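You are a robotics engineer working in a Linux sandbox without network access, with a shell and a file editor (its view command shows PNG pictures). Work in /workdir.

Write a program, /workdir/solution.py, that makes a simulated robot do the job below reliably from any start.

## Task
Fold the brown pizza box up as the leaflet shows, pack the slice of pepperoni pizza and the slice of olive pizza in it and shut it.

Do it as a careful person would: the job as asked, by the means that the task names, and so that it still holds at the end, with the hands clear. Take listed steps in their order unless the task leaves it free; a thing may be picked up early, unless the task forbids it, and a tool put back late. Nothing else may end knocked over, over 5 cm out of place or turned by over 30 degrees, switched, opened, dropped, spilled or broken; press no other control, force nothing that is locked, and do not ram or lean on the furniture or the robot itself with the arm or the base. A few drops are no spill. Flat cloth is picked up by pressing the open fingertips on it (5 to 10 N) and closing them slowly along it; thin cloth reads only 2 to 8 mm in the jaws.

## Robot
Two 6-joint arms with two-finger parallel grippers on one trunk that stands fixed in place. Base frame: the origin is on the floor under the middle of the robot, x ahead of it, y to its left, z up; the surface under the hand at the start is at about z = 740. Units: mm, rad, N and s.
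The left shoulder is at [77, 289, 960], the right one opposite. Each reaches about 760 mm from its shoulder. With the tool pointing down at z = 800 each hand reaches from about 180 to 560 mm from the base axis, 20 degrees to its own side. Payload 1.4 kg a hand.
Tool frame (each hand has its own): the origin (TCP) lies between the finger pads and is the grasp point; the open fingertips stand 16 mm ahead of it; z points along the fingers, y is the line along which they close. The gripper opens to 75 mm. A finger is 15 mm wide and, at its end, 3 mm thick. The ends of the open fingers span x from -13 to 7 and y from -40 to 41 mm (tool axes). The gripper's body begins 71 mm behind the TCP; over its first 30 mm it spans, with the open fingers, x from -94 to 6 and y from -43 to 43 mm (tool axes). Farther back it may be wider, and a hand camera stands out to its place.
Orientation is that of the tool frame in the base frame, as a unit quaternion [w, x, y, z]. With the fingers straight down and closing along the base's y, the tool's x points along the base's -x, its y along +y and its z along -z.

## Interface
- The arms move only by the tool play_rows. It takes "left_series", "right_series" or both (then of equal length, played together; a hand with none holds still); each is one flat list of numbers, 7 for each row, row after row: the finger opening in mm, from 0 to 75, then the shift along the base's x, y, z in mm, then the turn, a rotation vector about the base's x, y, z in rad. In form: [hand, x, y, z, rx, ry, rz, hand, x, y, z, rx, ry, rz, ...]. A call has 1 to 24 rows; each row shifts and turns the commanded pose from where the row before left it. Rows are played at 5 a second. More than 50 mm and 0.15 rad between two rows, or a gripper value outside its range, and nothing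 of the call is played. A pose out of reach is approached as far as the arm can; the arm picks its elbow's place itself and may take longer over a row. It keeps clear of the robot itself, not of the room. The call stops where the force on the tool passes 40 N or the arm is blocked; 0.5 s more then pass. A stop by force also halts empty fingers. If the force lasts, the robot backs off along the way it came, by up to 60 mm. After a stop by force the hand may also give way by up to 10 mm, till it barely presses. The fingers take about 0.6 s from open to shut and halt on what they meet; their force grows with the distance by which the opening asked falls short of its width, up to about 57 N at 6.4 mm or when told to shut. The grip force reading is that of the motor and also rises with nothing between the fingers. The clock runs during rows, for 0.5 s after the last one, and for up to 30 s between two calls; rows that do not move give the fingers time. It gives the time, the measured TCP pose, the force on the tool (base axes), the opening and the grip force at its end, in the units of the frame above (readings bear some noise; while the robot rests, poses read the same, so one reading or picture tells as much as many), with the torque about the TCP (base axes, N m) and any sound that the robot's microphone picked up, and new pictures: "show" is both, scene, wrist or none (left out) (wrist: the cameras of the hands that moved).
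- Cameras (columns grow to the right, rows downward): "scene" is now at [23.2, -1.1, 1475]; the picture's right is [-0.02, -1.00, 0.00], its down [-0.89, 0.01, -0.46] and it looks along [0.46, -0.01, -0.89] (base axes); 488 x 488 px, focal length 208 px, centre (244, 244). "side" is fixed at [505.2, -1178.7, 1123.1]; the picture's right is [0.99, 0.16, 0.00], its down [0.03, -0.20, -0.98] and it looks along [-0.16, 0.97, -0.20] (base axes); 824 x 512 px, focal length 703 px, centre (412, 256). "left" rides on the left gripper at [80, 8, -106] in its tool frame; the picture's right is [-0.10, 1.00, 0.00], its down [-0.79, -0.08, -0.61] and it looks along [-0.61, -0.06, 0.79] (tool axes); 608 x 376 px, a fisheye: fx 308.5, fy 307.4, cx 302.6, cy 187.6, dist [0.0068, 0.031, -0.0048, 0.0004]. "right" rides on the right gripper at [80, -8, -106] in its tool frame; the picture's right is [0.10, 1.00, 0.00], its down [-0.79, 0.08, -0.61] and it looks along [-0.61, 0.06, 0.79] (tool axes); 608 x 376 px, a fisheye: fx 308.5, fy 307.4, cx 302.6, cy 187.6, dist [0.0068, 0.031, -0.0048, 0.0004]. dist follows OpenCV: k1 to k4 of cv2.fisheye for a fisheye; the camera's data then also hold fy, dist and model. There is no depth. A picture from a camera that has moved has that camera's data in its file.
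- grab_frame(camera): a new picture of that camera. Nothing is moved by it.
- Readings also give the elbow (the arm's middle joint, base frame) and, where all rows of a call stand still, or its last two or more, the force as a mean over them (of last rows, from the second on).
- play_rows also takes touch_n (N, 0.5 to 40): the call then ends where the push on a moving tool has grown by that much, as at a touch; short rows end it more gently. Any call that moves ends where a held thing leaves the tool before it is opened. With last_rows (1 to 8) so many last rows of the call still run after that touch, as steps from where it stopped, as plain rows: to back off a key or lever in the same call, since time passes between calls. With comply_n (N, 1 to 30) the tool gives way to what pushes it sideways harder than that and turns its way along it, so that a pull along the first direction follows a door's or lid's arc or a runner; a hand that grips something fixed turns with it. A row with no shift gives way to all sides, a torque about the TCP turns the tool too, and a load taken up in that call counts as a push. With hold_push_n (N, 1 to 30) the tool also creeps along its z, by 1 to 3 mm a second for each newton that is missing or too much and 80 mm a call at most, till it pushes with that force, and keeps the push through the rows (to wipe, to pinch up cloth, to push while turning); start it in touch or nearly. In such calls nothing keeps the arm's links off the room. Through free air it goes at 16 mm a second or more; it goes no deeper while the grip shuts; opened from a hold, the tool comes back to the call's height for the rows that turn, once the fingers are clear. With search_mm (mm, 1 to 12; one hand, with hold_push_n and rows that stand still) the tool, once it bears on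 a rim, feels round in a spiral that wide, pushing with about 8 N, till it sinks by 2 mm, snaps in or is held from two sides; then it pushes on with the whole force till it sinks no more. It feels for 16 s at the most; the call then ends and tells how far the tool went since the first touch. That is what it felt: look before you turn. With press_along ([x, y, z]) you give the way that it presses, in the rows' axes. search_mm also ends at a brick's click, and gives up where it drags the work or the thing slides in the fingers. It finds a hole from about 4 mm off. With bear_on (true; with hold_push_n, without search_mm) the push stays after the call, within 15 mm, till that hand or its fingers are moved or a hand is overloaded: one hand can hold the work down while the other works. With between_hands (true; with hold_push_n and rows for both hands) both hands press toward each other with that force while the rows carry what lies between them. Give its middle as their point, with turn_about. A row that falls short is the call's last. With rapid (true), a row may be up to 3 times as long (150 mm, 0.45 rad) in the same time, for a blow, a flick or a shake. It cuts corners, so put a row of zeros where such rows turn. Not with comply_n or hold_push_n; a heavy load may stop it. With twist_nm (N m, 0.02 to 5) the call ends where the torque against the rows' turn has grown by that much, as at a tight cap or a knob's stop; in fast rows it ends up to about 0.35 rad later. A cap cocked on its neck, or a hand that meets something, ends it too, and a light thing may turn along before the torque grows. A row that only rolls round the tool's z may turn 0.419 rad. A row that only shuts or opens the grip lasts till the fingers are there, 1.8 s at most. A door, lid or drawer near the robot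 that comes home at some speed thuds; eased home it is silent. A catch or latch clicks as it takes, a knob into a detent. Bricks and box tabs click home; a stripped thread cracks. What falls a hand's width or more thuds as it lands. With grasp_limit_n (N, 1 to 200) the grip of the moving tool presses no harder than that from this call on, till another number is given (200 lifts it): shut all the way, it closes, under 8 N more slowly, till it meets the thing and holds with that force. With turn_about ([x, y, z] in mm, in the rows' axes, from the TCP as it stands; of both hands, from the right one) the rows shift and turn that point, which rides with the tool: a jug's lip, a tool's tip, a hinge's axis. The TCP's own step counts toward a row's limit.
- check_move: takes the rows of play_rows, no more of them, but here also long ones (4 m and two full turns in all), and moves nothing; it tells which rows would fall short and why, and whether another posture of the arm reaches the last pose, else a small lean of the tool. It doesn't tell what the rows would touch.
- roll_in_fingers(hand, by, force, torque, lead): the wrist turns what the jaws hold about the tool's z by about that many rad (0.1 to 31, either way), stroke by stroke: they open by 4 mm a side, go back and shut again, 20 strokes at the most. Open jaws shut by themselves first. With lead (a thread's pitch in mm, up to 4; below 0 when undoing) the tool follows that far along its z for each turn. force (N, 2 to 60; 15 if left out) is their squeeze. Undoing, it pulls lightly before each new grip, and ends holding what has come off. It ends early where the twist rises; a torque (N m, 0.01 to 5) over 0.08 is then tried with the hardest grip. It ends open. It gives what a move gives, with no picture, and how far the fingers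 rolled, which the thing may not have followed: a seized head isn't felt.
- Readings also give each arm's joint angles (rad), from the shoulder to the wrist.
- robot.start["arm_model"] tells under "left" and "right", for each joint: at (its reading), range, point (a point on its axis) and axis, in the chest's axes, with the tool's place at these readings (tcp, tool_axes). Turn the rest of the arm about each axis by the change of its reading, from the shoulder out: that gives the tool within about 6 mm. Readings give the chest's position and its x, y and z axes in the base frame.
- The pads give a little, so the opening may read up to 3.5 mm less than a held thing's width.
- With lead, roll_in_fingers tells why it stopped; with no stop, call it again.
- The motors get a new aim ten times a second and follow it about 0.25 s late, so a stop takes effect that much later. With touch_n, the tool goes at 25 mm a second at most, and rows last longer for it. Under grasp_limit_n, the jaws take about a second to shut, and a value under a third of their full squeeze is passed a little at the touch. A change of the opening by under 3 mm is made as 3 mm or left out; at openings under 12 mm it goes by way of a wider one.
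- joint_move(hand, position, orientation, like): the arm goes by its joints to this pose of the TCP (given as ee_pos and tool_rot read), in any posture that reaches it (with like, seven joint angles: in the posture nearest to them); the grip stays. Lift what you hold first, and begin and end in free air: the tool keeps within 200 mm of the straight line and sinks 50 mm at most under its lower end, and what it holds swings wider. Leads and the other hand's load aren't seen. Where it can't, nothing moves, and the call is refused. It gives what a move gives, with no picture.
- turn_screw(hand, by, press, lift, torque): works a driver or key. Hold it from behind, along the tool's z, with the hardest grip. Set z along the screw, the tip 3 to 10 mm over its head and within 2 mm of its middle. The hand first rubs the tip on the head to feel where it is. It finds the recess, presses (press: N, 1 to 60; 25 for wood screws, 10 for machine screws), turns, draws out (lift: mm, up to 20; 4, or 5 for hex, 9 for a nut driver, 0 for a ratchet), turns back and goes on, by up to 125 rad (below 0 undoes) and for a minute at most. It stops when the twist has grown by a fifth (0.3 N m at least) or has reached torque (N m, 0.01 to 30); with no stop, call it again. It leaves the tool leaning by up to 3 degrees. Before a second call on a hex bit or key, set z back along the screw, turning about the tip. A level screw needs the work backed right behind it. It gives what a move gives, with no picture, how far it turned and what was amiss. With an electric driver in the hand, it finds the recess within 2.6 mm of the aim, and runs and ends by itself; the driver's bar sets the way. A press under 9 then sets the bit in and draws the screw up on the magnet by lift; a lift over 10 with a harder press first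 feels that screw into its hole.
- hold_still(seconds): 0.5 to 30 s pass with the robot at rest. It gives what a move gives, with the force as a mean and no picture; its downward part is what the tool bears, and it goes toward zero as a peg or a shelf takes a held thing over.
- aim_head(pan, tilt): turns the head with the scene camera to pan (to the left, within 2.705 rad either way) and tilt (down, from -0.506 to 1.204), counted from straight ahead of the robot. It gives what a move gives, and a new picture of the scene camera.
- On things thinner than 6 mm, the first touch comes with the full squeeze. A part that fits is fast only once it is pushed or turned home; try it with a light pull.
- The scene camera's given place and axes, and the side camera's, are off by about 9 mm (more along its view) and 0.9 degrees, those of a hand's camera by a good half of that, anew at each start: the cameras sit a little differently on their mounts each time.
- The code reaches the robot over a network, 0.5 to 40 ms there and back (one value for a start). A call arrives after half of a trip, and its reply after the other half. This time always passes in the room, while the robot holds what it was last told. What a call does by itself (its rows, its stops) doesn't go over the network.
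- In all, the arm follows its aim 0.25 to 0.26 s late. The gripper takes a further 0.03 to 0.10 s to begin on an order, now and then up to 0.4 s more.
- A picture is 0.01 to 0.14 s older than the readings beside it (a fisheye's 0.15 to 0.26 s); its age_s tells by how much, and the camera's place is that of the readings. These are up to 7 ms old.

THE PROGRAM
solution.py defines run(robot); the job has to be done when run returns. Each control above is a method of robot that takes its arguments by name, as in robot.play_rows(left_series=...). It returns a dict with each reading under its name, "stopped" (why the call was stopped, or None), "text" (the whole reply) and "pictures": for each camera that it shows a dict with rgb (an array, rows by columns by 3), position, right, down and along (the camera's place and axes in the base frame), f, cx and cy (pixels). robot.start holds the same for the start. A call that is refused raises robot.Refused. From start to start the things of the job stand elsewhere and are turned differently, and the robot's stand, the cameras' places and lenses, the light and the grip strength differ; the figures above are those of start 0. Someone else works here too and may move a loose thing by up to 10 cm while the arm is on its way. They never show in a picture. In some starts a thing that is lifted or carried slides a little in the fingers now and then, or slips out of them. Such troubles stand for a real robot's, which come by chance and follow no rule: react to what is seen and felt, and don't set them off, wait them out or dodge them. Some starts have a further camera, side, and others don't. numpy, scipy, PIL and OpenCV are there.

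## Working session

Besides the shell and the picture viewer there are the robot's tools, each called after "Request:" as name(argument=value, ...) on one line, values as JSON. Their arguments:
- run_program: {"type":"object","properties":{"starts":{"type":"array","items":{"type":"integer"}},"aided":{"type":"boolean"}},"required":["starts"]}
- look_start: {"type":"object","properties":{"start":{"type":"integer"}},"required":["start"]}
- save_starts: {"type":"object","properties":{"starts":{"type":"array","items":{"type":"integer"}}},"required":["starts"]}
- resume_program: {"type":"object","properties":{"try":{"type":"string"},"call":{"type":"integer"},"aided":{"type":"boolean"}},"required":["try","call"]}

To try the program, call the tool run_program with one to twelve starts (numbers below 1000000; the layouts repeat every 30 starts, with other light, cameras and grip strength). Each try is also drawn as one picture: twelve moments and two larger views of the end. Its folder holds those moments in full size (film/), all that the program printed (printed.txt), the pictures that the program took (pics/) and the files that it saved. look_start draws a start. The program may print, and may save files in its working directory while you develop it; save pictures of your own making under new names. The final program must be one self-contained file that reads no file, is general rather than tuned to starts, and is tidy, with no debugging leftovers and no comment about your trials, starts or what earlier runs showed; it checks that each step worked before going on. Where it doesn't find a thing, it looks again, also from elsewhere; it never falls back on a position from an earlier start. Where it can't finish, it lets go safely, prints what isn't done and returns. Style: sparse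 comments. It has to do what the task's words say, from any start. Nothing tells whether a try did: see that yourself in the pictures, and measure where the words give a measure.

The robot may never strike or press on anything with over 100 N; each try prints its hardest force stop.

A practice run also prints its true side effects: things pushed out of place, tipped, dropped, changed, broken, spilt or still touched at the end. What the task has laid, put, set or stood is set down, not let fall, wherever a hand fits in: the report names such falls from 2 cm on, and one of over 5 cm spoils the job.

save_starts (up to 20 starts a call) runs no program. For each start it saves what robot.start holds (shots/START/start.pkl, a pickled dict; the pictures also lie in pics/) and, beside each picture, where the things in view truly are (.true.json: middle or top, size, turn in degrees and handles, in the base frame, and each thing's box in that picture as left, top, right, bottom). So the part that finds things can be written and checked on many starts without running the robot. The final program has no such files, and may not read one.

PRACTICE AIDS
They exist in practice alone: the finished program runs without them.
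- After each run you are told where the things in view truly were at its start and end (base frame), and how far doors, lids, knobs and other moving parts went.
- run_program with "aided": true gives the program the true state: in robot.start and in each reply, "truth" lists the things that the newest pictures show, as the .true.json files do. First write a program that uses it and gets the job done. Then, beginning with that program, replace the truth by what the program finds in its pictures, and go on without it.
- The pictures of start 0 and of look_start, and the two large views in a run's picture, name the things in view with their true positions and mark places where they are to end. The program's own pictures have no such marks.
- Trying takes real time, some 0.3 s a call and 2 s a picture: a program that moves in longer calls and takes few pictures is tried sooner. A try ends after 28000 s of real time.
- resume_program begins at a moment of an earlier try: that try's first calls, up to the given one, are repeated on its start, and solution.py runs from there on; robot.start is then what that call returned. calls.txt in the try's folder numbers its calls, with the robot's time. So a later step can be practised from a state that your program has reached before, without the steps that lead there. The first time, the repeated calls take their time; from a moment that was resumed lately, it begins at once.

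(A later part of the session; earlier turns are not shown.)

View /workdir/runs/124_start267/film.png

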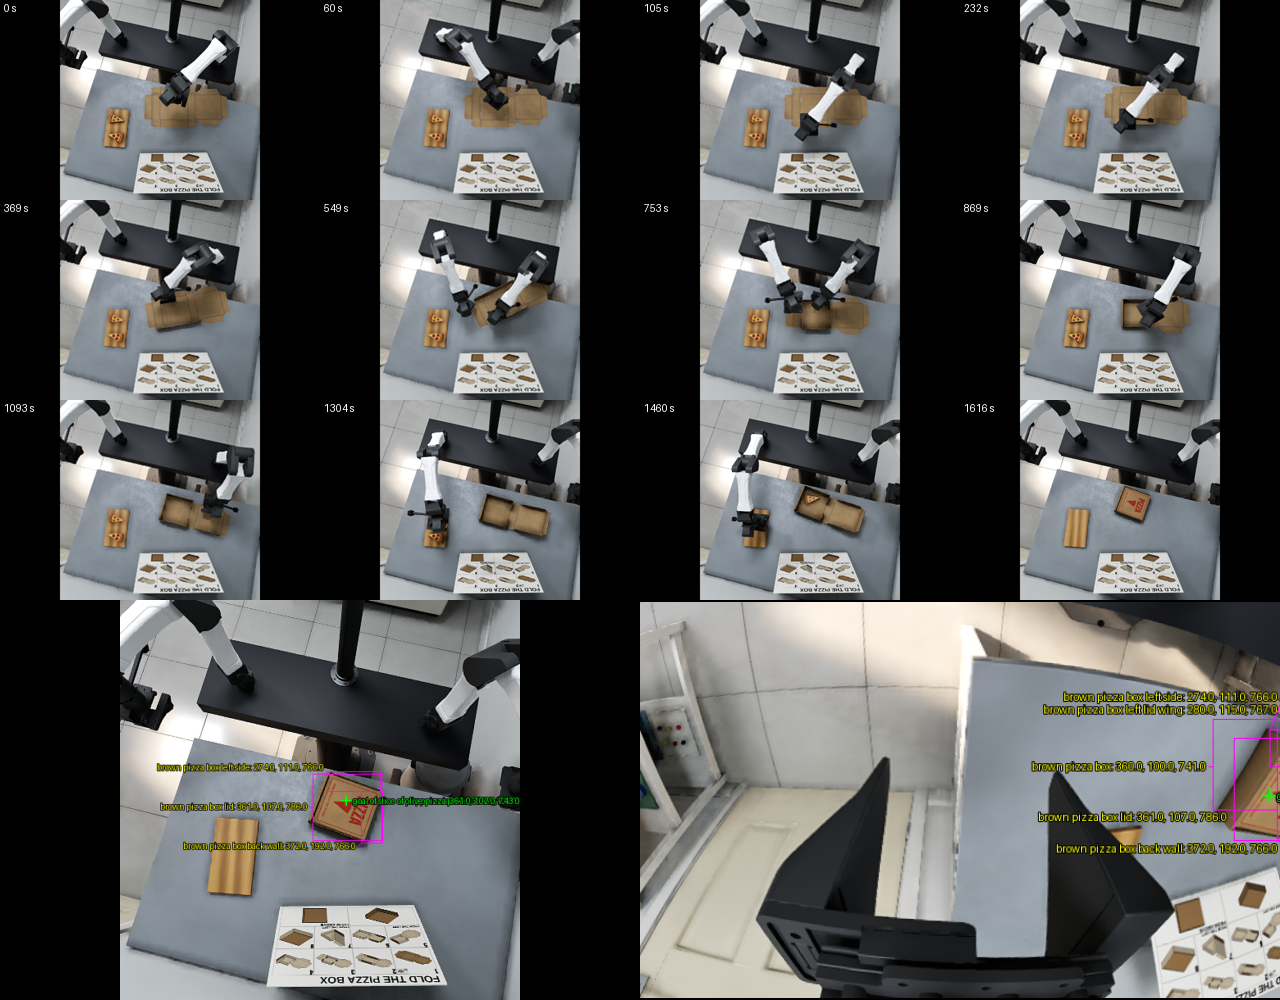

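```bash
cd /workdir && sed -n 1,48p src/g_job.py && sed -n 545,941p src/g_job.py
```

```text
KINDS = "pepperoni", "olive"
SLICE_RIM = np.vstack([np.linspace((0, -49.5, 0), (side * 31.4, 44.4, 0), 12) for side in (1, -1)]
                      + [grid(range(-20, 21, 10), [49], [0])])
SLICE_WEIGHT = vec(0, 17, 0)
SIDES, FRONT_EARS, BACK_EARS, WINGS = (
    [(name, 1), (name, -1)] for name in ("side", "front ear", "back ear", "wing"))
FRONT = "front", "top", "inner"
ROLLED = dict.fromkeys((*FRONT, *SIDES, *FRONT_EARS), (90, 0))
UNROLLED = [{**dict(zip(FRONT, folds)), **dict.fromkeys(SIDES, (76, 3)),
             **dict.fromkeys(FRONT_EARS, (86, 7))}
            for folds in ([(46, 9), (45, 12), (52, 12)], [(45, 9), (38, 12), (5, 8)],
                          [(38, 10), (4, 5), (2, 3)], [(0, 0)] * 3)]
SHUT = {"back": (88, 1), "lid": (94, 3), "flap": (85, 0), **dict.fromkeys(WINGS, (93, 0))}
OPEN = [{"back": (back, 8), "lid": (lid, 8), "flap": (flap, 9)} for back, lid, flap in (
    (52, 55, 28), (52, 55, 58), (38, 42, 50), (42, 22, 58), (42, 2, 58), (18, 0, 58))]


def room_in_box(places):
    """How far slices at these places in the box keep from where the wings and the flap go."""
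    return (vec(79, 80) - np.abs(placed(places, SLICE_RIM)[..., :2] - vec(0, 2))).min((-1, -2))


def fingers_fit(place):
    """Whether the open fingers find room beside a slice at that place in the box."""
    return np.abs(placed(place, grid((-42, 42), (-10, 30), [0]))[:, :2]).max() < 84


def free_berths(taken):
    """The best place in the box for each turn of a slice, beside one that is or will be there."""
    berths = []
    for angle in rad(np.arange(0, 360, 30)):
        places = grid(*[np.arange(-48, 49, 6)] * 2, [angle])
        opposite = places * vec(-1, -1, 1) + np.pi * Z
        others = placed(opposite if taken is None else taken[None], SLICE_RIM)
        between = norm(placed(places, SLICE_RIM)[:, :, None] - others[:, None], axis=-1).min((1, 2))
        room = np.minimum(room_in_box(places), between - 11)
        berths.append((places[room.argmax()], room.max()))
    return [(place, room) for place, room in berths if room > 1]


class Job(Rig):
    """The steps of the job; each looks first, acts, and tells whether it has worked."""

    def __init__(self, robot):
        super().__init__(robot)
        self.planner, self.lowered, self.outcomes = Planner(self), False, ()
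        self.walls, self.laid, self.slices, self.board, self.leaflet = [], set(), {}, None, None

        return False

    def lies(self, place):
        """How a slice at about that place may lie: flat, or tipped over the board's edge."""
        if (np.abs(within(self.box.place, place)[:2]) < 88).all():
            return [Lie(place, CARD)]
        on_board = within(self.board, place)
        weight = placed(on_board, SLICE_WEIGHT[None])[0, :2]
        axis = (np.abs(weight) - BOARD[:2]).argmax()
        outward = np.sign(weight[axis]) * turn(Z, on_board[2])[axis]
        beyond = abs(weight[axis]) - BOARD[axis]
        rim = beyond + (SLICE_RIM - SLICE_WEIGHT) @ outward
        lies = [Lie(place, BOARD[2])] * int(beyond < 12) + [Lie(place, 0)] * int(rim.min() > -12)
        for edge in (-8, 0, 8):
            if beyond > edge - 4 and rim.min() < edge + 4:
                fall = BOARD[2] / (rim.max() - edge)
                floor = fall * (SLICE_RIM @ outward).max()
                lies.append(Lie(place, floor, rot_exp(fall * cross(Z, outward))))
        return lies

    def slice_picture(self, arm):
        """A hand's picture, without the red of the box's shaded walls and of upright slices."""
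        view = self.still_picture(arm)
        for name, (p, r) in list(self.box.frames().items())[1:]:
            view.paint(view.redness, p + PANELS[name][3] @ r.T, 0)
        for place, floor, _ in (self.slices[kind] for kind in KINDS if kind in self.slices):
            view.paint(view.redness, placed(place, 1.1 * SLICE_RIM + (floor + SLICE_TOP) * Z), 0)
        return view

    def spot_slices(self, arm, kinds, near, span):
        view, found = self.slice_picture(arm), {}
        for kind in kinds:
            place, _ = find_slice(view, kind, self.lies(near)[0].floor, near, span)
            known = [self.slices[kind]] if kind in self.slices else []
            lie, mark = gauge_slice(view, kind, self.lies(place) + known)
            rivals = [slice_score(view, other, *lie[1:])(lie.place)
                      for other in KINDS if other != kind]
            if mark > max(0.64, *rivals):
                found[kind] = lie
        return found

    def find_slices(self):
        """Look for the slices on the board, in the box, and on the table round them."""
        ends = [self.board + turn(Z, self.board[2]) @ (far * Y) for far in (70, -70)]
        between = [self.board + (self.box.place - self.board) * share for share in (0.35, 0.65)]
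        likely = [self.board, self.box.place][::-1 if self.laid else 1]
        self.slices, tried = {}, []
        for again, spot in enumerate([*likely, *ends, *between] * 2):
            arm = self.hand_for(spot)
            self.park(self.other(arm))
            with suppress(OutOfReach):
                self.viewpoint(arm, 20 * Z, spot, tried * (again > 5), (140, 190))
                kinds = [*KINDS, UPTURNED] if again > 5 or UPTURNED in self.laid else KINDS
                missing = [kind for kind in kinds if kind not in self.slices]
                found = self.spot_slices(arm, missing, spot, 140)
                if any(lie.floor == CARD for lie in found.values()):
                    self.glance(arm)
                self.slices.update(found)
                tried.append(arm.q)
            if len(self.slices) >= len(KINDS):
                break
        return dict(list(self.slices.items())[:len(KINDS)])

    def pack(self):
        lies = self.find_slices()
        inside = {kind: within(self.box.place, lie.place) for kind, lie in lies.items()}
        packed = [kind for kind in lies if room_in_box(inside[kind]) > -1
                  and (kind in self.laid or not fingers_fit(inside[kind]))]
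        self.planner.kept_free = [finger_block(place) for place, floor, _ in lies.values()
                                  if floor != CARD]
        if len(packed) == len(KINDS):
            return True
        kinds = [kind for kind in lies if kind not in packed]
        if not kinds:
            self.give_way()
            raise Failed("a slice isn't in sight")
        kinds = [kind for kind in kinds if lies[kind].floor == CARD] or kinds
        berths = free_berths(inside[packed[0]] if packed else None)
        if not berths:
            berths, kinds = free_berths(None), packed
        grips = {kind: Server.ways(lies[kind]) for kind in kinds}
        marks = {(arm, kind): self.planner.rate(arm, grips[kind], lies[kind].place)[0]
                 for arm in self.arms.values() for kind in kinds}
        arm, kind = max(marks, key=lambda key: marks[key].max() + 2 * self.random.random()
                        - norm(inside[key[1]][:2]) / 30)
        best = marks[arm, kind].max()
        if best < -11 and any(self.rake(far, lies[far])
                              for far in sorted(kinds, key=lambda k: lies[k].place[0])):
            return False
        ways = [Server(*grip.grip, berth=berth, cost=-mark - room / 2) for berth, room in berths
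                for grip, mark in zip(grips[kind], marks[arm, kind]) if mark > best - 7]
        if not ways:
            raise Failed("a slice is out of reach")
        self.serve(*self.prepare(ways, enough=-8, teams=[(arm,)]), kind, lies[kind])
        return False

    def give_way(self):
        """Slide the box away from the board, in case a slice leans on its wall."""
        toward = unit((self.board - self.box.place) * vec(1, 1, 0))
        if self.planner.caution < 12:
            self.planner.kept_free = [finger_block(self.box.place + 95 * toward)]
            with suppress(OutOfReach):
                self.prepare(Pincher.ways(self.walls))

    def sight(self, arm, kind, lies):
        """How a slice lies that is so near to the fingers that they may hide its crust."""
        view = self.still_picture(arm) if arm.load else self.slice_picture(arm)
        found, mark = gauge_slice(view, kind, lies, 76)
        if mark < 0.69 - self.planner.caution / 100 or norm((found.place - lies[0].place)[:2]) > 18:
            raise Failed("the slice has moved")
        return found

    def held(self, arm, way):
        """Where the slice in a hand ought to be."""
        p, r = arm.pose()
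        spin = r @ way.r.T
        (x, y, z), angle = p - spin @ way.p, np.arctan2(spin[1, 0], spin[0, 0])
        return Lie(vec(x, y, angle), z - TABLE, turn(Z, -angle) @ spin)

    def check_hold(self, arm, way, kind, allowed=20):
        """Note how far the slice has slid in the fingers, unless the camera sees it edge on."""
        self.play()
        if way.grip[1] < 20:
            place, floor, tilt = self.held(arm, way)
            squashed = [Lie(place, floor, tilt * vec(width, 1, 1)) for width in (0.9, 0.83)]
            slid = within(place, self.sight(arm, kind, squashed).place)
            way.slip(slid)
            if abs(slid[1]) > allowed:
                raise Failed("the slice hangs loose")

    def serve(self, arm, way, kind, seen):
        self.visit(arm, way.hover(seen), seen.place)
        lie = self.spot_slices(arm, [kind], seen.place, 100).get(kind)
        if lie is None or apart(seen.place, lie.place) > 35:
            return
        self.take(arm, way, kind, lie)
        box = self.box
        if lie.floor != CARD and not self.planner.caution:
            place = slide_to_fit(self.picture("scene"), box.place, box.folds, (), 126)
            if apart(place, box.place) > 22:
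                raise Failed("the box has moved")
        self.ferry(arm, way, box.place + turn(Z, box.place[2]) @ way.entry())
        self.look(arm)
        with suppress(Failed):
            self.check_hold(arm, way, kind)
        if arm.width < 15:
            raise Failed("the slice has slipped out")
        self.move(arm, way.pose(37, 0, way.berth), step=5)
        self.settle(arm, 3.5)
        self.lay(arm, way, Lie(box.place + turn(Z, box.place[2]) @ way.berth, CARD))
        self.laid.add(kind)
        box.loosen(3)
        self.glance(arm)

    def take(self, arm, way, kind, lie):
        gape = 57 if lie.floor == CARD and not way.grip[0] else 65
        for height in (32, 18):
            self.move(arm, way.over(lie, height, gape), lie.place, step=10)
            self.settle(arm, 2)
            lie = self.sight(arm, kind, self.lies(lie.place))
        self.move(arm, way.over(lie, 15, gape), lie.place)
        self.move(arm, way.over(lie, 0, gape), lie.place, step=4)
        self.settle(arm, 2.5)
        if arm.lag()[2] < 0:
            arm.shift((arm.lag()[2] - 1) * Z, rows=3)
        self.laid.discard(kind)
        self.nip(arm, 1.7)
        # Fingertips that drag on the board stop short of the slice.
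        self.move(arm, way.over(lie, 4, 0), lie.place, rows=3)
        self.nip(arm)
        if arm.width < 20:
            raise Failed("the fingers missed the slice")
        arm.load = way, lie
        self.move(arm, way.over(lie, 20, 0), lie.place, step=4)
        self.check_hold(arm, way, kind, 5.5 + self.planner.caution / 2)

    def ferry(self, arm, way, end):
        """Carry a slice level and no higher than the walls ask for, so that it can't fall far."""
        start, high = self.held(arm, way).place, way.pose(way.OVER_WALLS, 0)
        for place in (start, *self.planner.passage(arm, high, start, end)):
            self.move(arm, high, place, step=14 if place is start else 40)
        self.play()
        self.move(arm, high, end, step=40)
        self.move(arm, way.pose(way.OVER_SLICES, 0), end, step=9)

    def lay(self, arm, way, lie):
        arm.load = way, lie
        self.move(arm, way.over(lie, 16, 0), lie.place, step=8)
        self.settle(arm, 3)
        self.move(arm, way.over(lie, 1, 0), lie.place, step=3)
        self.play()
        arm.load = None
        arm.grip(arm.width + 12)
        self.play()
        self.move(arm, way.over(lie, 20, arm.opening), lie.place, step=7)
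        self.move(arm, way.pose(80, arm.opening), lie.place, step=15)

    def rake(self, kind, lie):
        """Draw a slice over the board toward the arm; tells whether there was room for that."""
        place, arm = lie.place, self.hand_for(lie.place)
        middle = placed(place, vec(0, 12, 0)[None])[0]
        nearest = np.clip(within(self.board, arm.chain.foot), 42 - BOARD, BOARD - 42) * vec(1, 1, 0)
        away = middle - placed(self.board, nearest[None])[0]
        frame = vec(*middle[:2], np.arctan2(away[1], away[0]))
        rim = (placed(place, SLICE_RIM) - middle) @ turn(Z, frame[2])
        edge = rim[np.abs(rim[:, 1]) < 16, 0].max() - 2
        ways = Raker.ways(edge, min(norm(away), 110))
        marks = self.planner.rate(arm, ways, frame)[0]
        gain = away @ unit(middle - arm.chain.foot)
        if gain < 15 or marks.max() < -60 or lie.floor != BOARD[2]:
            return False
        way = ways[marks.argmax()]
        self.park(self.other(arm))
        self.visit(arm, way.pose(way.start, 52), frame)
        for height in (52, 18):
            self.move(arm, way.pose(way.start, height), frame, step=8)
            if apart(self.spot_slices(arm, [kind], place, 100).get(kind, lie).place, place) > 30:
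                break
        else:
            self.move(arm, way.pose(way.start), frame, step=4)
            self.settle(arm)
            self.move(arm, way.pose(way.end), frame, step=6)
            self.move(arm, way.pose(way.end + 8, 8), frame)
        arm.shift(50 * Z)
        self.play()
        return True

    def shut(self):
        arm, tucker, way, tuck = self.prepare(Lowerer.ways(), Tucker.ways(),
                                              enough=-10, moving="back")
        ajar = self.box.angle("lid") > 70
        self.inspect(tucker, vec(0, 0, 40), *["back"] * (not ajar))
        pressed, self.outcomes = False, (SHUT, *OPEN)
        with self.trying():
            if ajar:
                self.visit(tucker, tuck.pressing(70))
                pressed = self.press_lid(tucker, tuck)
            else:
                self.lower_lid(arm, tucker, way, tuck)
                self.tuck_flap(arm, tucker, way, tuck)
                pressed = self.press_lid(tucker, tuck)
                self.move(arm, way.backing().off(20 * Y))
                arm.shift(50 * Z)
            self.play()
        self.park(arm)
        down = self.outcome(tucker) is SHUT and self.box.angle("lid") > 85
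        return pressed and down and self.covered(tucker)

    def covered(self, arm):
        """Whether the slices are out of sight."""
        view = self.still_picture(arm)
        return all(find_slice(view, kind, CARD, self.box.place, 60)[1] < 0.64
                   for kind in self.slices)

    def lower_lid(self, arm, tucker, way, tuck):
        self.visit(tucker, tuck.holding().off(45 * upward(50, -1)))
        self.move(tucker, tuck.holding().off(10 * upward(50, -1)), step=10)
        self.settle(tucker, 1)
        self.move(tucker, tuck.holding().off(0), step=4)
        self.move(tucker, tuck.holding(), rows=4)
        self.play(grasp_limit_n=30)
        start = max(2, self.box.angle("back") - 11)
        path = way.closing_again() if self.lowered else way.closing(start)
        self.visit(arm, path[0].off(60 * upward(55)))
        for pose in path:
            self.move(arm, pose, step=18)
        self.play()
        self.lowered = True
        tucker.withdraw(0)
        self.move(tucker, tuck.holding().off(vec(0, -60, 4)), step=15)
        self.play()
        self.box.expect("back", 90.5, 0.5)
        self.box.expect("lid", 57, 4)
        self.box.loosen(3)

    def tuck_flap(self, arm, tucker, way, tuck):
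        self.visit(tucker, tuck.tucking(57, 55, 0).off(vec(0, -15, 40), 75))
        self.glance(tucker, "lid", "flap", held=True)
        lid, flap = self.box.angle("lid"), self.box.angle("flap")
        self.move(tucker, tuck.tucking(lid, flap, 0).off(25 * Z), rows=3)
        self.move(tucker, tuck.tucking(lid, flap - 14, 0), step=8)
        self.settle(tucker)
        for step in ((lid, flap + 6, 0.5), (lid + 3, flap + 16, 1.3)):
            self.move(tucker, tuck.tucking(*step), rows=3)
        self.play(grasp_limit_n=20)
        self.move(arm, way.lowering(60).off(vec(0, 25, 30)))
        self.move(arm, way.backing().off(vec(0, 15, 50)))
        self.move(arm, way.backing().off(8 * Y), step=12)
        self.settle(arm)
        self.move(arm, way.backing(), step=4)
        self.play()
        for lid, flap, force in ((64, 80, 2.5), (68, 92, 3.6), (72, 104, 4.5),
                                 (76, 104, 4.5), (79, 101, 4)):
            self.move(tucker, tuck.tucking(lid, flap, force), rows=3)
            self.move(arm, way.backing(force * np.sin(rad(lid + flap - 90))), rows=3)
            self.insist(arm, tucker)
        self.move(arm, way.backing(), rows=3)

    def press_lid(self, tucker, tuck):
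        """Tells whether the finger got all the way down."""
        self.move(tucker, tuck.pressing(14, 2.5, 46), step=8, rows=7)
        self.move(tucker, tuck.pressing(16, 2.5), rows=4)
        self.move(tucker, tuck.pressing(0, 3), rows=5)
        self.insist(tucker)
        short = -tucker.lag()[2]
        tucker.withdraw(50)
        return short < 3

    def let_go(self):
        """Put back what is held, and lift the fingers off the work."""
        for arm in self.arms.values():
            if arm.rows:
                arm.forget_plan()
        for arm in sorted(self.arms.values(), key=lambda arm: -arm.width):
            if arm.load:
                self.nip(arm)
            if arm.load and arm.width > 15:
                way, lie = arm.load
                if apart(self.held(arm, way).place, lie.place) > 30:
                    self.ferry(arm, way, lie.place)
                    self.settle(arm, 3)
                self.lay(arm, way, lie)
            arm.load = None
            if self.room(arm, arm.q_plan) < -5:
                arm.retreat()
            self.play(grasp_limit_n=20)

    def achieve(self, tries, step, *details):
        self.planner.caution, lost = 0, False
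        for _ in range(tries):
            try:
                if lost:
                    self.let_go()
                    if step != self.survey:
                        self.find_again()
                lost = False
                if step(*details):
                    return True
            except TROUBLES as trouble:
                self.report(trouble)
                lost = True
        return False

    @contextmanager
    def trying(self):
        """After a move that fails, go on with the fingers clear of the work."""
        try:
            yield
        except TROUBLES as trouble:
            self.report(trouble)
            self.let_go()

    def report(self, trouble):
        print("Trouble:", trouble)
        cramped = isinstance(trouble, OutOfReach)
        self.planner.caution = 0 if cramped else min(self.planner.caution + 5, 12)

    def finish(self):
        for _ in range(3):
            with suppress(*TROUBLES):
                self.let_go()
                for arm in self.arms.values():
                    self.park(arm)
                return

    def make_room(self):
        self.prepare(Roller.ways(), SideHolder.ways(), enough=-11)
        return True

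    def raise_side(self):
        sides = [hinge for hinge in SIDES if hinge not in self.walls]
        hinge = max(sides, key=lambda side: self.planner.choose([Creaser.ways(side)])[0])
        if self.crease(hinge, 48.2, 142, 72):
            self.walls.append(hinge)
        return len(self.walls) == 2

    def check_ears(self):
        arm = self.hand_for(placed(self.box.place, 80 * Y[None])[0])
        self.park(self.other(arm))
        self.inspect(arm, vec(0, 80, 25), *BACK_EARS)
        return all(self.box.angle(ear) > 80 or self.fold_ear(ear, 80) for ear in BACK_EARS)

    def steps(self):
        yield "find the things", 4, self.survey
        yield "raise the side walls", 14, self.raise_side
        yield "make room for the front wall", 4, self.make_room
        for ear in FRONT_EARS + BACK_EARS:
            yield f"fold the {ear[0]}s in", 6, self.fold_ear, ear, 76
        yield "roll the front wall over", 5, self.fold_front
        yield "press its tabs home", 4, self.latch
        yield "keep the back ears in", 5, self.check_ears
        for wing in WINGS:
            yield "raise the lid's wings", 6, self.crease, wing, 38, 180, 84
        yield "raise the lid's flap", 5, self.crease, "flap", 39, 115, 48
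        yield "raise the back wall", 5, self.raise_back
        yield "pack the slices", 14, self.pack
        yield "shut the lid", 6, self.shut
```

```bash
cd /workdir && cat dev/pk.sh; for s in 264 267 272 274 275; do echo == $s; cat runs/124_start$s/printed.txt | cut -c1-200; done; head -5 runs/124_start267/calls.txt | cut -c1-300; wc -l runs/124_start267/calls.txt
```

```text
#!/bin/bash
# pack-step digest: pk.sh RUN_startN [width]
awk '/STEP 14/{f=1} /STEP 15/{f=0} f' /workdir/runs/$1/log.txt | grep "DROPPED\|FAILED\|^  plan\|^  carry\|^  G[0-9]\|^  X\|END\|passed its\|  S[0-9]* [a-z]* 0\.\(6[5-9]\|[7-9]\)\|NO0\|BAD" | sed 's/  */ /g; s/slice of //g; s/ pizza//g; s/pepperoni/pep/g; s/Servergri//' | cut -c1-${2:-120}
== 264
Trouble: the slice hangs loose
Trouble: the slice hangs loose
Trouble: stopped in row 5 (right hand): the held thing left the tool; the commanded pose is now the measured one
The box is folded, packed and shut.
== 267
Trouble: stopped in row 14 (right hand): the held thing left the tool; the commanded pose is now the measured one
The box is folded, packed and shut.
== 272
Trouble: the slice hangs loose
Trouble: stopped in row 5 (right hand): the held thing left the tool; the commanded pose is now the measured one
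The box is folded, packed and shut.
== 274
Trouble: the crease doesn't take
Trouble: stopped in row 8 (right hand): the held thing left the tool; the commanded pose is now the measured one
Trouble: stopped in row 4 (right hand): the held thing left the tool; the commanded pose is now the measured one
The box is folded, packed and shut.
== 275
Trouble: stopped in row 7 (left hand): the force on the tool passed its limit at 40 N (the readings are from after the stop); the commanded pose is now the measured one
Trouble: stopped in row 6 (right hand): the held thing left the tool; the commanded pose is now the measured one
Trouble: the slice has moved
The box is folded, packed and shut.
1 3.5 s play_rows
2 4.6 s play_rows
3 4.7 s grab_frame
4 7.8 s play_rows
5 8.8 s play_rows
734 runs/124_start267/calls.txt
```

```bash
cd /workdir && for d in runs/121_start* runs/119_start* runs/117_start*; do n=$(basename $d); echo "== $n"; dev/pk.sh $n 150 | grep "FAILED\|DROPPED\|G[0-9]" | head -12; done 2>&1 | head -190
```

```text
== 121_start252
 G615 olive 0.90 of1 floor 12 tilt 0 moved [-2.5 -2.9 -1.5] err [ 3.8 -5.1 -0.9] 12.0 0
 G620 olive 0.88 of1 floor 12 tilt 0 moved [-0.5 -1.1 -0.4] err [ 3.5 -6.3 -1.3] 12.0 0
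 G627 olive 0.84 of2 floor 30 tilt 0 moved [-0.3 4.8 1. ] err [ 5.8 -3.8 -0.5] 28.0 1
 G633 olive 0.87 of2 floor 47 tilt 0 moved [ 0.2 -1.2 -0.3] err [ 3.7 0.7 -0.3] 47.0 1
 G671 pep 0.94 of1 floor 12 tilt 0 moved [ 0.7 -0.7 -0.4] err [ 1.8 3.3 -1.3] 12.0 0
 G675 pep 0.95 of1 floor 12 tilt 0 moved [-0.8 -0.6 0.1] err [ 2.4 4. -1.2] 12.0 0
 G681 pep 0.91 of2 floor 33 tilt 0 moved [ 1.5 0.9 -1.1] err [ 2.8 3.2 -1.4] 34.0 1
 G687 pep 0.91 of2 floor 41 tilt 1 moved [-0.6 -0.5 0.7] err [-4.4 1.7 0. ] 40.0 0
== 121_start253
 G527 olive 0.89 of1 floor 12 tilt 0 moved [-1.1 1.4 -0.4] err [ 7. -2.1 -1.9] 12.0 0
 G530 olive 0.88 of1 floor 12 tilt 0 moved [ 0.6 -0.2 1.5] err [ 7.1 -1.5 -0.4] 12.0 0
 G539 olive 0.89 of2 floor 30 tilt 0 moved [ 0.5 4.9 -1.3] err [ 4.2 -1.5 -1.6] 25.0 0
 G545 olive 0.91 of2 floor 41 tilt 1 moved [-0.6 0.4 0.3] err [ 1.1 -0.9 -1.2] 39.0 1
 G596 pep 0.93 of1 floor 12 tilt 0 moved [-0.2 1.9 0.2] err [-2.5 -1.4 -0.9] 12.0 0
 G600 pep 0.92 of1 floor 12 tilt 0 moved [-2. 0.3 0.2] err [-2.5 0.6 -0.7] 12.0 0
 G606 pep 0.89 of2 floor 29 tilt 1 moved [ 0.7 -7.4 -0.4] err [-7.1 -1. -1.2] 27.0 1
! 606 FAILED the slice hangs loose pack:2549 serve:2591 take:2630 check_hold:2584
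 G633 pep 0.93 of1 floor 12 tilt 0 moved [-0.7 3.3 0.4] err [-2.1 0.4 -1.3] 12.0 0
 G636 pep 0.92 of1 floor 12 tilt 0 moved [-0.2 -0.5 -0.5] err [-2.7 0.5 -1.7] 12.0 0
 G642 pep 0.78 of2 floor 30 tilt 1 moved [ 1.4 -8.5 -0.3] err [-13.2 -2.8 -1.3] 25.0 15
! 642 FAILED the slice hangs loose pack:2549 serve:2591 take:2630 check_hold:2584
== 121_start254
 G581 pep 0.92 of1 floor 12 tilt 0 moved [ 1.4 0.3 -1.4] err [ 1.9 1.7 -1.3] 12.0 0
 G584 pep 0.90 of1 floor 12 tilt 0 moved [ 0.2 -0.2 0.8] err [ 2. 2. -0.5] 12.0 0
 G591 pep 0.87 of2 floor 32 tilt 0 moved [-0.9 1.2 -0.8] err [ 3.9 1.8 -0.9] 29.0 1
 G597 pep 0.89 of2 floor 47 tilt 0 moved [0.6 1.7 1.2] err [-0.8 2.5 0. ] 47.0 1
 G639 olive 0.92 of1 floor 12 tilt 0 moved [-0.5 -1.6 -0.7] err [-1.5 4.6 -1.1] 12.0 0
 G643 olive 0.90 of1 floor 12 tilt 0 moved [0.2 0.4 0.2] err [-1. 4.4 -0.8] 12.0 0
! 649 FAILED stopped in row 5 (right hand): the held thing left pack:2549 serve:2591 take:2630 check_hold:2577 play:2906 play:1183
 G671 olive 0.92 of1 floor 12 tilt 0 moved [-0.2 -0.2 0.1] err [-1.1 4.1 -1.3] 12.0 0
 G676 olive 0.91 of1 floor 12 tilt 0 moved [-0.1 -1.4 0.3] err [-2.5 3.9 -1. ] 12.0 0
 G682 olive 0.84 of2 floor 31 tilt 1 moved [ 0.9 -2.8 0.3] err [-2.3 4.9 -0.5] 30.0 1
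 G687 olive 0.83 of2 floor 45 tilt 0 moved [-0.5 0.5 0.3] err [-0.7 0.6 -1. ] 44.0 0
== 121_start255
 G583 olive 0.90 of1 floor 12 tilt 0 moved [-1.2 1.5 0.3] err [-6.9 1.5 -0.6] 12.0 0
 G586 olive 0.91 of1 floor 12 tilt 0 moved [-0.1 0.5 0.1] err [-7.1 2. -0.5] 12.0 0
 G592 olive 0.88 of2 floor 31 tilt 1 moved [-0.3 -1.2 -0.7] err [-6.2 3.8 -1.2] 30.0 1
 G598 olive 0.87 of2 floor 47 tilt 1 moved [ 0.6 -0.2 0.1] err [-4.6 0.8 -1.3] 44.0 1
 G639 pep 0.94 of1 floor 12 tilt 0 moved [ 1.6 -2. 0.5] err [-7.5 0.8 0.1] 12.0 0
 G642 pep 0.93 of1 floor 12 tilt 0 moved [-0.1 -0.9 -0.4] err [-7.6 1.8 -0.3] 12.0 0
 G648 pep 0.93 of2 floor 32 tilt 0 moved [1. 0. 0.6] err [-6.4 2. 0.4] 31.0 1
 G655 pep 0.90 of2 floor 46 tilt 0 moved [-0.4 -0.2 0. ] err [-3.1 -1.8 0. ] 46.0 1
== 121_start256
 G508 olive 0.87 of1 floor 12 tilt 0 moved [-1.2 0.6 -0.4] err [-2. -3.4 -0.7] 12.0 0
 G511 olive 0.87 of1 floor 12 tilt 0 moved [ 1.3 -0.8 -0. ] err [-3.6 -3.5 -0.7] 12.0 0
 G568 pep 0.89 of1 floor 12 tilt 0 moved [-0.2 -0.6 -0.6] err [ 2.2 -4.3 -0.6] 12.0 0
 G571 pep 0.78 of1 floor 12 tilt 0 moved [0.2 0.5 0.6] err [ 1.8 -3.8 -0. ] 12.0 0
== 121_start257
 G627 pep 0.93 of1 floor 12 tilt 0 moved [-0.4 0.8 1.1] err [ 0.7 1.2 -0.6] 12.0 0
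 G630 pep 0.93 of1 floor 12 tilt 0 moved [ 0.7 -0.6 -0.1] err [ 1.5 1.5 -0.8] 12.0 0
 G636 pep 0.91 of2 floor 32 tilt 0 moved [-0.9 4.2 -0.9] err [-0.4 3.2 -0.6] 29.0 0
 G642 pep 0.88 of2 floor 44 tilt 0 moved [ 0.5 -0.6 -0.1] err [ 1.9 -3. -0.9] 41.0 1
 G687 olive 0.90 of1 floor 12 tilt 0 moved [-0.7 -0.9 0.2] err [ 2.1 3. -0.8] 12.0 0
 G690 olive 0.89 of1 floor 12 tilt 0 moved [ 1. 1. -0.4] err [ 2.7 1.7 -1.2] 12.0 0
 G696 olive 0.64 of2 floor 33 tilt 1 moved [ 0.6 -6.8 1.2] err [-3.2 5. 0.7] 27.0 14
! 696 FAILED the slice has moved pack:2549 serve:2591 take:2630 check_hold:2581 sight:2565
 G721 olive 0.88 of1 floor 12 tilt 0 moved [-0.2 0.7 -0.2] err [ 3.6 1.9 -1.1] 12.0 0
 G727 olive 0.88 of1 floor 12 tilt 0 moved [-0.4 0.9 0.5] err [ 4.6 2. -0.6] 12.0 0
 G733 olive 0.73 of2 floor 33 tilt 0 moved [ 0.6 -3.7 -1.4] err [ 0.9 3.6 -0.7] 30.0 6
 G739 olive 0.71 of2 floor 44 tilt 1 moved [-0.7 0.3 1. ] err [-0.4 0.4 -0.8] 41.0 8
== 121_start258
 G584 pep 0.94 of1 floor 12 tilt 0 moved [ 0.1 -2.6 0.8] err [-5. 5. 0.4] 12.0 0
 G587 pep 0.93 of1 floor 12 tilt 0 moved [ 0.3 0.4 -0.6] err [-5.3 4.6 -0.1] 12.0 0
 G594 pep 0.88 of2 floor 31 tilt 1 moved [ 1.5 -1.5 -1.2] err [-3.6 6.1 -1.7] 31.0 1
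 G600 pep 0.84 of2 floor 44 tilt 0 moved [-0.2 -0.1 1.7] err [-4.5 2.9 -0.5] 42.0 0
 G665 olive 0.90 of1 floor 12 tilt 0 moved [-0.9 2.8 -1.4] err [-5.2 -1. -0.8] 12.0 0
 G671 olive 0.90 of1 floor 12 tilt 0 moved [0. 0.4 0.8] err [-5.2 -0.7 0. ] 12.0 0
 G678 olive 0.83 of2 floor 28 tilt 1 moved [ 0.6 -1.6 0.8] err [-5.6 -2.7 -0.7] 29.0 0
 G684 olive 0.83 of2 floor 44 tilt 1 moved [ 0.2 -0. -0.2] err [-1.3 -4.2 -1. ] 43.0 0
== 121_start259
 G669 olive 0.92 of1 floor 12 tilt 0 moved [2.4 0.1 1. ] err [-2.9 0.6 -1.3] 12.0 0
 G675 olive 0.92 of1 floor 12 tilt 0 moved [ 0.6 -0.5 0.4] err [-2.8 1.3 -1. ] 12.0 0
 G681 olive 0.89 of2 floor 35 tilt 0 moved [ 1. -2.4 -1.4] err [-1.2 0.2 -1. ] 37.0 0
 G687 olive 0.85 of2 floor 43 tilt 1 moved [0.3 1.8 1.1] err [-1.7 0.1 -1. ] 40.0 1
 G732 pep 0.93 of1 floor 12 tilt 0 moved [-1.7 1.2 0.8] err [-0.4 1.4 -1. ] 12.0 0
 G738 pep 0.92 of1 floor 12 tilt 0 moved [-0.3 -1. -0. ] err [-1.4 1.2 -1. ] 12.0 0
== 121_start260
 G543 olive 0.89 of1 floor 12 tilt 0 moved [ 1.5 2.5 -0.1] err [-3.7 -2. -1.1] 12.0 0
 G549 olive 0.88 of1 floor 12 tilt 0 moved [0.9 0.4 0.6] err [-4. -1.1 -0.5] 12.0 0
 G558 olive 0.84 of2 floor 30 tilt 1 moved [-0. 3.2 0.8] err [-5.5 -1.2 -0.7] 30.0 0
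 G564 olive 0.81 of2 floor 48 tilt 0 moved [-0.1 0.2 -0.9] err [-3.6 -2.3 -1.7] 44.0 0
 G603 pep 0.94 of1 floor 12 tilt 0 moved [-1.6 -0.4 0.2] err [-4.1 -1.5 0.2] 12.0 0
 G607 pep 0.93 of1 floor 12 tilt 0 moved [-0.3 -0.3 -0.2] err [-4.4 -1.1 0. ] 12.0 0
 G613 pep 0.91 of2 floor 32 tilt 0 moved [0.8 3.6 0.9] err [-0.1 -0.3 -0.2] 36.0 2
 G619 pep 0.90 of2 floor 45 tilt 1 moved [-0. -0.8 0. ] err [ 1.5 -2.6 -1.4] 45.0 1
== 121_start261
 G637 pep 0.93 of1 floor 12 tilt 0 moved [ 1. -2.2 0.4] err [-7.4 -0.5 -1. ] 12.0 0
 G640 pep 0.94 of1 floor 12 tilt 0 moved [ 0.6 -1.3 0.2] err [-7.6 0.9 -0.7] 12.0 0
 G646 pep 0.91 of2 floor 31 tilt 0 moved [ 0.1 0.6 -1.1] err [-6.4 1. -1.4] 32.0 1
 G652 pep 0.88 of2 floor 44 tilt 0 moved [-0.6 0.7 0.5] err [ 2.5 -3.9 -2. ] 40.0 1
 G695 olive 0.91 of1 floor 12 tilt 0 moved [ 0.1 2.5 -0.3] err [-5. -0.4 -1.6] 12.0 0
 G699 olive 0.91 of1 floor 12 tilt 0 moved [-0.7 -0.1 0.3] err [-5.7 -0.3 -1.3] 12.0 0
 G706 olive 0.87 of2 floor 30 tilt 1 moved [-0.5 1.1 -0.4] err [-5.6 0.1 -1.7] 30.0 0
 G712 olive 0.88 of2 floor 45 tilt 0 moved [-0.3 -2.3 -0.2] err [ 0.7 -0.3 -1.8] 39.0 0
== 121_start262
 G535 olive 0.90 of1 floor 12 tilt 0 moved [-0.3 -1.6 -1. ] err [ 2. 1.2 -0.4] 12.0 0
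 G539 olive 0.90 of1 floor 12 tilt 0 moved [-0.6 2.6 -0.4] err [-0.6 1.2 -0.8] 12.0 0
 G545 olive 0.84 of2 floor 30 tilt 1 moved [0.5 1.5 1.2] err [ 2.5 1.7 -1.1] 30.0 1
 G551 olive 0.81 of2 floor 44 tilt 0 moved [-0.1 -0.7 -0.3] err [ 4.5 -2. -1.1] 43.0 1
 G595 pep 0.94 of1 floor 12 tilt 0 moved [-2.7 -1.2 0.3] err [ 0.7 1.5 -0.2] 12.0 0
 G599 pep 0.93 of1 floor 12 tilt 0 moved [ 0.7 -0.6 0.3] err [0. 0.9 0.2] 12.0 0
 G605 pep 0.91 of2 floor 29 tilt 0 moved [ 0.9 -0.9 -0.3] err [ 0.8 1.4 -1.2] 31.0 2
 G611 pep 0.91 of2 floor 46 tilt 0 moved [-0. 0.3 -0.1] err [ 3. -1.2 -1. ] 44.0 1
== 121_start263
 G617 olive 0.90 of1 floor 12 tilt 0 moved [-0.6 1.1 -0.7] err [-3.3 -3. -1.6] 12.0 0
 G620 olive 0.89 of1 floor 12 tilt 0 moved [0.2 2.4 0.7] err [-4.4 -0.8 -0.9] 12.0 0
 G626 olive 0.86 of2 floor 33 tilt 0 moved [ 0.1 -3.9 -0.3] err [-1.8 -1.9 -0.7] 34.0 0
 G632 olive 0.80 of2 floor 47 tilt 0 moved [0. 1.3 0.6] err [ 1.4 -0.4 -0.5] 42.0 1
 G684 pep 0.94 of1 floor 12 tilt 0 moved [-0.4 0.8 0. ] err [-3.1 -1.1 -1.3] 12.0 0
 G687 pep 0.93 of1 floor 12 tilt 0 moved [ 0.2 -0.7 -0.4] err [-3.5 -0.6 -1.6] 12.0 0
 G693 pep 0.86 of2 floor 34 tilt 0 moved [ 2.4 -1.6 0.8] err [-3.7 0.1 -0.8] 33.0 0
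 G702 pep 0.88 of2 floor 40 tilt 2 moved [-4.7 -0.6 -0.7] err [ 0.1 0.2 -1.2] 35.0 1
== 119_start240
 G703 olive 0.88 of1 floor 12 tilt 0 moved [0.4 1.2 1.1] err [-2.8 -1.2 -0.1] 12.0 0
 G707 olive 0.89 of1 floor 12 tilt 0 moved [-0.5 0.4 -0.8] err [-3.4 -1.3 -0.9] 12.0 0
 G713 olive 0.84 of2 floor 32 tilt 0 moved [-0.1 -1.7 -0.1] err [-1.8 -1.4 -0.9] 33.0 0
 G719 olive 0.82 of2 floor 43 tilt 1 moved [ 0.5 -0.2 0.5] err [ 3.9 -0.4 -1.4] 41.0 0
 G765 pep 0.93 of1 floor 12 tilt 0 moved [-0.3 -0.5 -0.3] err [-1.1 -3.7 -0.4] 12.0 0
 G771 pep 0.92 of1 floor 12 tilt 0 moved [-0.1 0. 0.5] err [-1. -3.6 0. ] 12.0 0
 G779 pep 0.86 of2 floor 32 tilt 0 moved [ 0.2 -0.4 0.5] err [-0.4 -3.2 -0.3] 32.0 1
 G786 pep 0.87 of2 floor 47 tilt 0 moved [-0.2 0.3 0.3] err [-1.9 4.5 -0.9] 45.0 3
== 119_start241
 G518 pep 0.93 of1 floor 12 tilt 0 moved [1.9 2.6 0.5] err [ 0.4 -0.5 0.2] 12.0 0
 G524 pep 0.90 of1 floor 12 tilt 0 moved [-0.9 0.6 -0.1] err [-0.5 -1.1 0. ] 12.0 0
 G558 olive 0.90 of1 floor 12 tilt 0 moved [-0.2 0.7 -0.6] err [-0.5 -1.9 -0.2] 12.0 0
 G564 olive 0.87 of1 floor 12 tilt 0 moved [-0.5 0.3 0.4] err [ 0. -1.5 0.2] 12.0 0
== 119_start242
 G662 pep 0.93 of1 floor 12 tilt 0 moved [ 0.8 -0.2 -0.7] err [-2.9 -2.8 -1.4] 12.0 0
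 G665 pep 0.93 of1 floor 12 tilt 0 moved [ 0.6 -0.2 0.1] err [-3.6 -2.9 -1.2] 12.0 0
 G671 pep 0.89 of2 floor 30 tilt 1 moved [ 0.1 -0.2 0.5] err [-1.5 -3.5 -0.4] 30.0 1
 G677 pep 0.90 of2 floor 41 tilt 1 moved [-0.3 -1.5 0.7] err [ 1.6 -0.6 -0.2] 39.0 0
 G726 olive 0.84 of1 floor 12 tilt 0 moved [-1.1 0.2 -1. ] err [ 2. -2.9 -1.5] 12.0 0
 G730 olive 0.81 of1 floor 12 tilt 0 moved [ 0.2 -0. 0.2] err [ 2.1 -2.7 -1.2] 12.0 0
== 119_start243
 G595 olive 0.92 of1 floor 12 tilt 0 moved [ 1.9 -0.2 -0.2] err [-0.1 3.3 -1. ] 12.0 0
 G599 olive 0.92 of1 floor 12 tilt 0 moved [-0.5 -0.2 -0.4] err [ 0.4 3. -1.4] 12.0 0
 G605 olive 0.84 of2 floor 32 tilt 1 moved [0.4 2.5 0.4] err [ 0.9 3. -1.5] 33.0 1
 G611 olive 0.80 of2 floor 38 tilt 1 moved [ 1.2 -0.5 0.5] err [ 4.3 -0.5 -1.1] 37.0 1
 G652 pep 0.94 of1 floor 12 tilt 0 moved [-2. -0.4 -0.9] err [ 2.3 1.9 -1.6] 12.0 0
 G658 pep 0.94 of1 floor 12 tilt 0 moved [-1. -0.5 1.4] err [ 1.3 2.4 -0.2] 12.0 0
 G664 pep 0.93 of2 floor 29 tilt 1 moved [-1. -2.1 0.1] err [0.3 2.3 0.2] 29.0 1
 G670 pep 0.91 of2 floor 49 tilt 0 moved [0.2 0.7 0.1] err [-1.9 2.2 0.2] 46.0 2
== 119_start244
 G499 olive 0.91 of1 floor 12 tilt 0 moved [-0.6 0.8 0.2] err [-1.8 -0.7 -1.1] 12.0 0
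 G503 olive 0.89 of1 floor 12 tilt 0 moved [-0.4 0.9 0.1] err [-2.8 -0.8 -1. ] 12.0 0
 G509 olive 0.82 of2 floor 33 tilt 0 moved [0. 2. 0.8] err [-0.9 -1. 0.1] 33.0 1
 G516 olive 0.81 of2 floor 44 tilt 0 moved [ 0.9 -0.9 -0.4] err [-3.2 2.1 -0.8] 42.0 1
 G555 pep 0.94 of1 floor 12 tilt 0 moved [-0.1 -0.4 -0.1] err [-2.9 -1.7 -0.3] 12.0 0
 G560 pep 0.93 of1 floor 12 tilt 0 moved [0. 1.5 0.2] err [-1.4 -2.2 -0.1] 12.0 0
 G566 pep 0.91 of2 floor 33 tilt 0 moved [-0.6 -2.5 -0.9] err [-1.5 -1.8 -0.6] 34.0 0
 G573 pep 0.90 of2 floor 46 tilt 0 moved [-0.1 0.4 -0.1] err [-4.4 2.5 -0. ] 45.0 0
== 119_start245
 G605 olive 0.92 of1 floor 12 tilt 0 moved [ 1.2 -0.9 -0.2] err [ 2.3 -1.5 -1. ] 12.0 0
 G609 olive 0.90 of1 floor 12 tilt 0 moved [-0.7 0.9 -0.1] err [ 1.2 -1.9 -1.1] 12.0 0
 G615 olive 0.84 of2 floor 33 tilt 0 moved [1.3 0.7 0.7] err [ 1.6 -1.4 -1. ] 33.0 1
 G622 olive 0.83 of2 floor 45 tilt 0 moved [ 0.2 -0.5 0.2] err [-6.5 1.1 -0.7] 44.0 0
 G663 pep 0.94 of1 floor 12 tilt 0 moved [-1.5 -1. -0.3] err [ 1.5 -2.9 -0.3] 12.0 0
 G667 pep 0.93 of1 floor 12 tilt 0 moved [-0.3 2. -0.1] err [ 3.5 -3.1 -0.4] 12.0 0
 G673 pep 0.92 of2 floor 34 tilt 0 moved [ 0.1 -4.4 1.2] err [ 2.6 -2.9 -0.2] 34.0 0
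 G679 pep 0.93 of2 floor 42 tilt 1 moved [-0. -0.1 -0. ] err [-6.3 1.7 -0.3] 41.0 1
== 119_start246
 G662 olive 0.91 of1 floor 12 tilt 0 moved [-0.7 -0.4 -1.2] err [ 0.2 -1.3 -1.3] 12.0 0
 G666 olive 0.91 of1 floor 12 tilt 0 moved [-0.3 1.4 0.2] err [-1.2 -1.5 -1.1] 12.0 0
 G674 olive 0.87 of2 floor 27 tilt 1 moved [ 1.9 -4.6 1.3] err [-0.3 -0.2 -0.7] 26.0 1
 G681 olive 0.80 of2 floor 43 tilt 1 moved [ 0. -0.1 -0.5] err [-0.1 2.1 -0.9] 41.0 1
 G730 pep 0.94 of1 floor 12 tilt 0 moved [-1.3 -0.8 -0.2] err [ 0.7 -0.6 -0.6] 12.0 0
 G734 pep 0.93 of1 floor 12 tilt 0 moved [-0.6 -0.6 0.4] err [ 0.2 0.1 -0.2] 12.0 0
 G740 pep 0.92 of2 floor 32 tilt 0 moved [ 0. -2.8 0.9] err [ 1.3 0.6 -0.2] 32.0 1
 G746 pep 0.92 of2 floor 45 tilt 0 moved [-0.3 0.6 0. ] err [-3.1 2.6 -0.3] 43.0 1
== 119_start247
 G569 pep 0.94 of1 floor 12 tilt 0 moved [ 0.6 -1.7 -0.6] err [-1. 3.5 -1.3] 12.0 0
 G572 pep 0.94 of1 floor 12 tilt 0 moved [-0.2 0.3 0.4] err [-0.9 3.2 -0.9] 12.0 0
 G578 pep 0.91 of2 floor 33 tilt 0 moved [ 1.5 1.4 -1. ] err [ 0. 3.1 -1. ] 33.0 1
 G584 pep 0.89 of2 floor 48 tilt 1 moved [-1.1 1.9 -0.8] err [-2.3 1.5 -0.9] 45.0 1
 G627 olive 0.91 of1 floor 12 tilt 0 moved [-0.4 0.7 -0. ] err [-0.4 0.6 -1.3] 12.0 0
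 G630 olive 0.90 of1 floor 12 tilt 0 moved [-0.6 0.1 -0.3] err [-0.9 0.9 -1.6] 12.0 0
 G636 olive 0.88 of2 floor 33 tilt 0 moved [-0.5 0.9 -0.1] err [ 0.5 2.5 -0.5] 33.0 0
! 640 FAILED stopped in row 6 (right hand): the held thing left pack:2531 serve:2579 ferry:2924 ferry:2619 play:2888 play:1172
 G661 olive 0.91 of1 floor 12 tilt 0 moved [ 0.3 0.6 -0.1] err [-1.4 0.9 -1.6] 12.0 0
 G665 olive 0.90 of1 floor 12 tilt 0 moved [ 0.2 -0. 0.6] err [-1.2 0.8 -1.1] 12.0 0
 G671 olive 0.77 of2 floor 33 tilt 0 moved [-0. -6.4 0.4] err [-3.2 -4.8 -1.4] 26.0 0
 G676 olive 0.70 of2 floor 45 tilt 0 moved [0.3 0.3 1. ] err [ 2.6 -5.5 -0.3] 35.0 1
== 119_start248
 G599 olive 0.93 of1 floor 12 tilt 0 moved [1.8 0.7 0.9] err [-1.4 -6.1 -0.9] 12.0 0
 G605 olive 0.92 of1 floor 12 tilt 0 moved [-0.7 2.4 0.1] err [-2.8 -4.7 -0.8] 12.0 0
 G614 olive 0.88 of2 floor 15 tilt 3 moved [0.6 7.6 1.3] err [-2.5 -4.8 -0.7] 15.0 2
! 614 FAILED the slice hangs loose pack:2531 serve:2573 take:2612 check_hold:2566
 G640 olive 0.90 of1 floor 12 tilt 0 moved [-1.8 0.8 0.8] err [-3.4 -5.9 -1.1] 12.0 0
 G646 olive 0.91 of1 floor 12 tilt 0 moved [0.8 0.7 0.9] err [-3.7 -4.9 -0.2] 12.0 0
```

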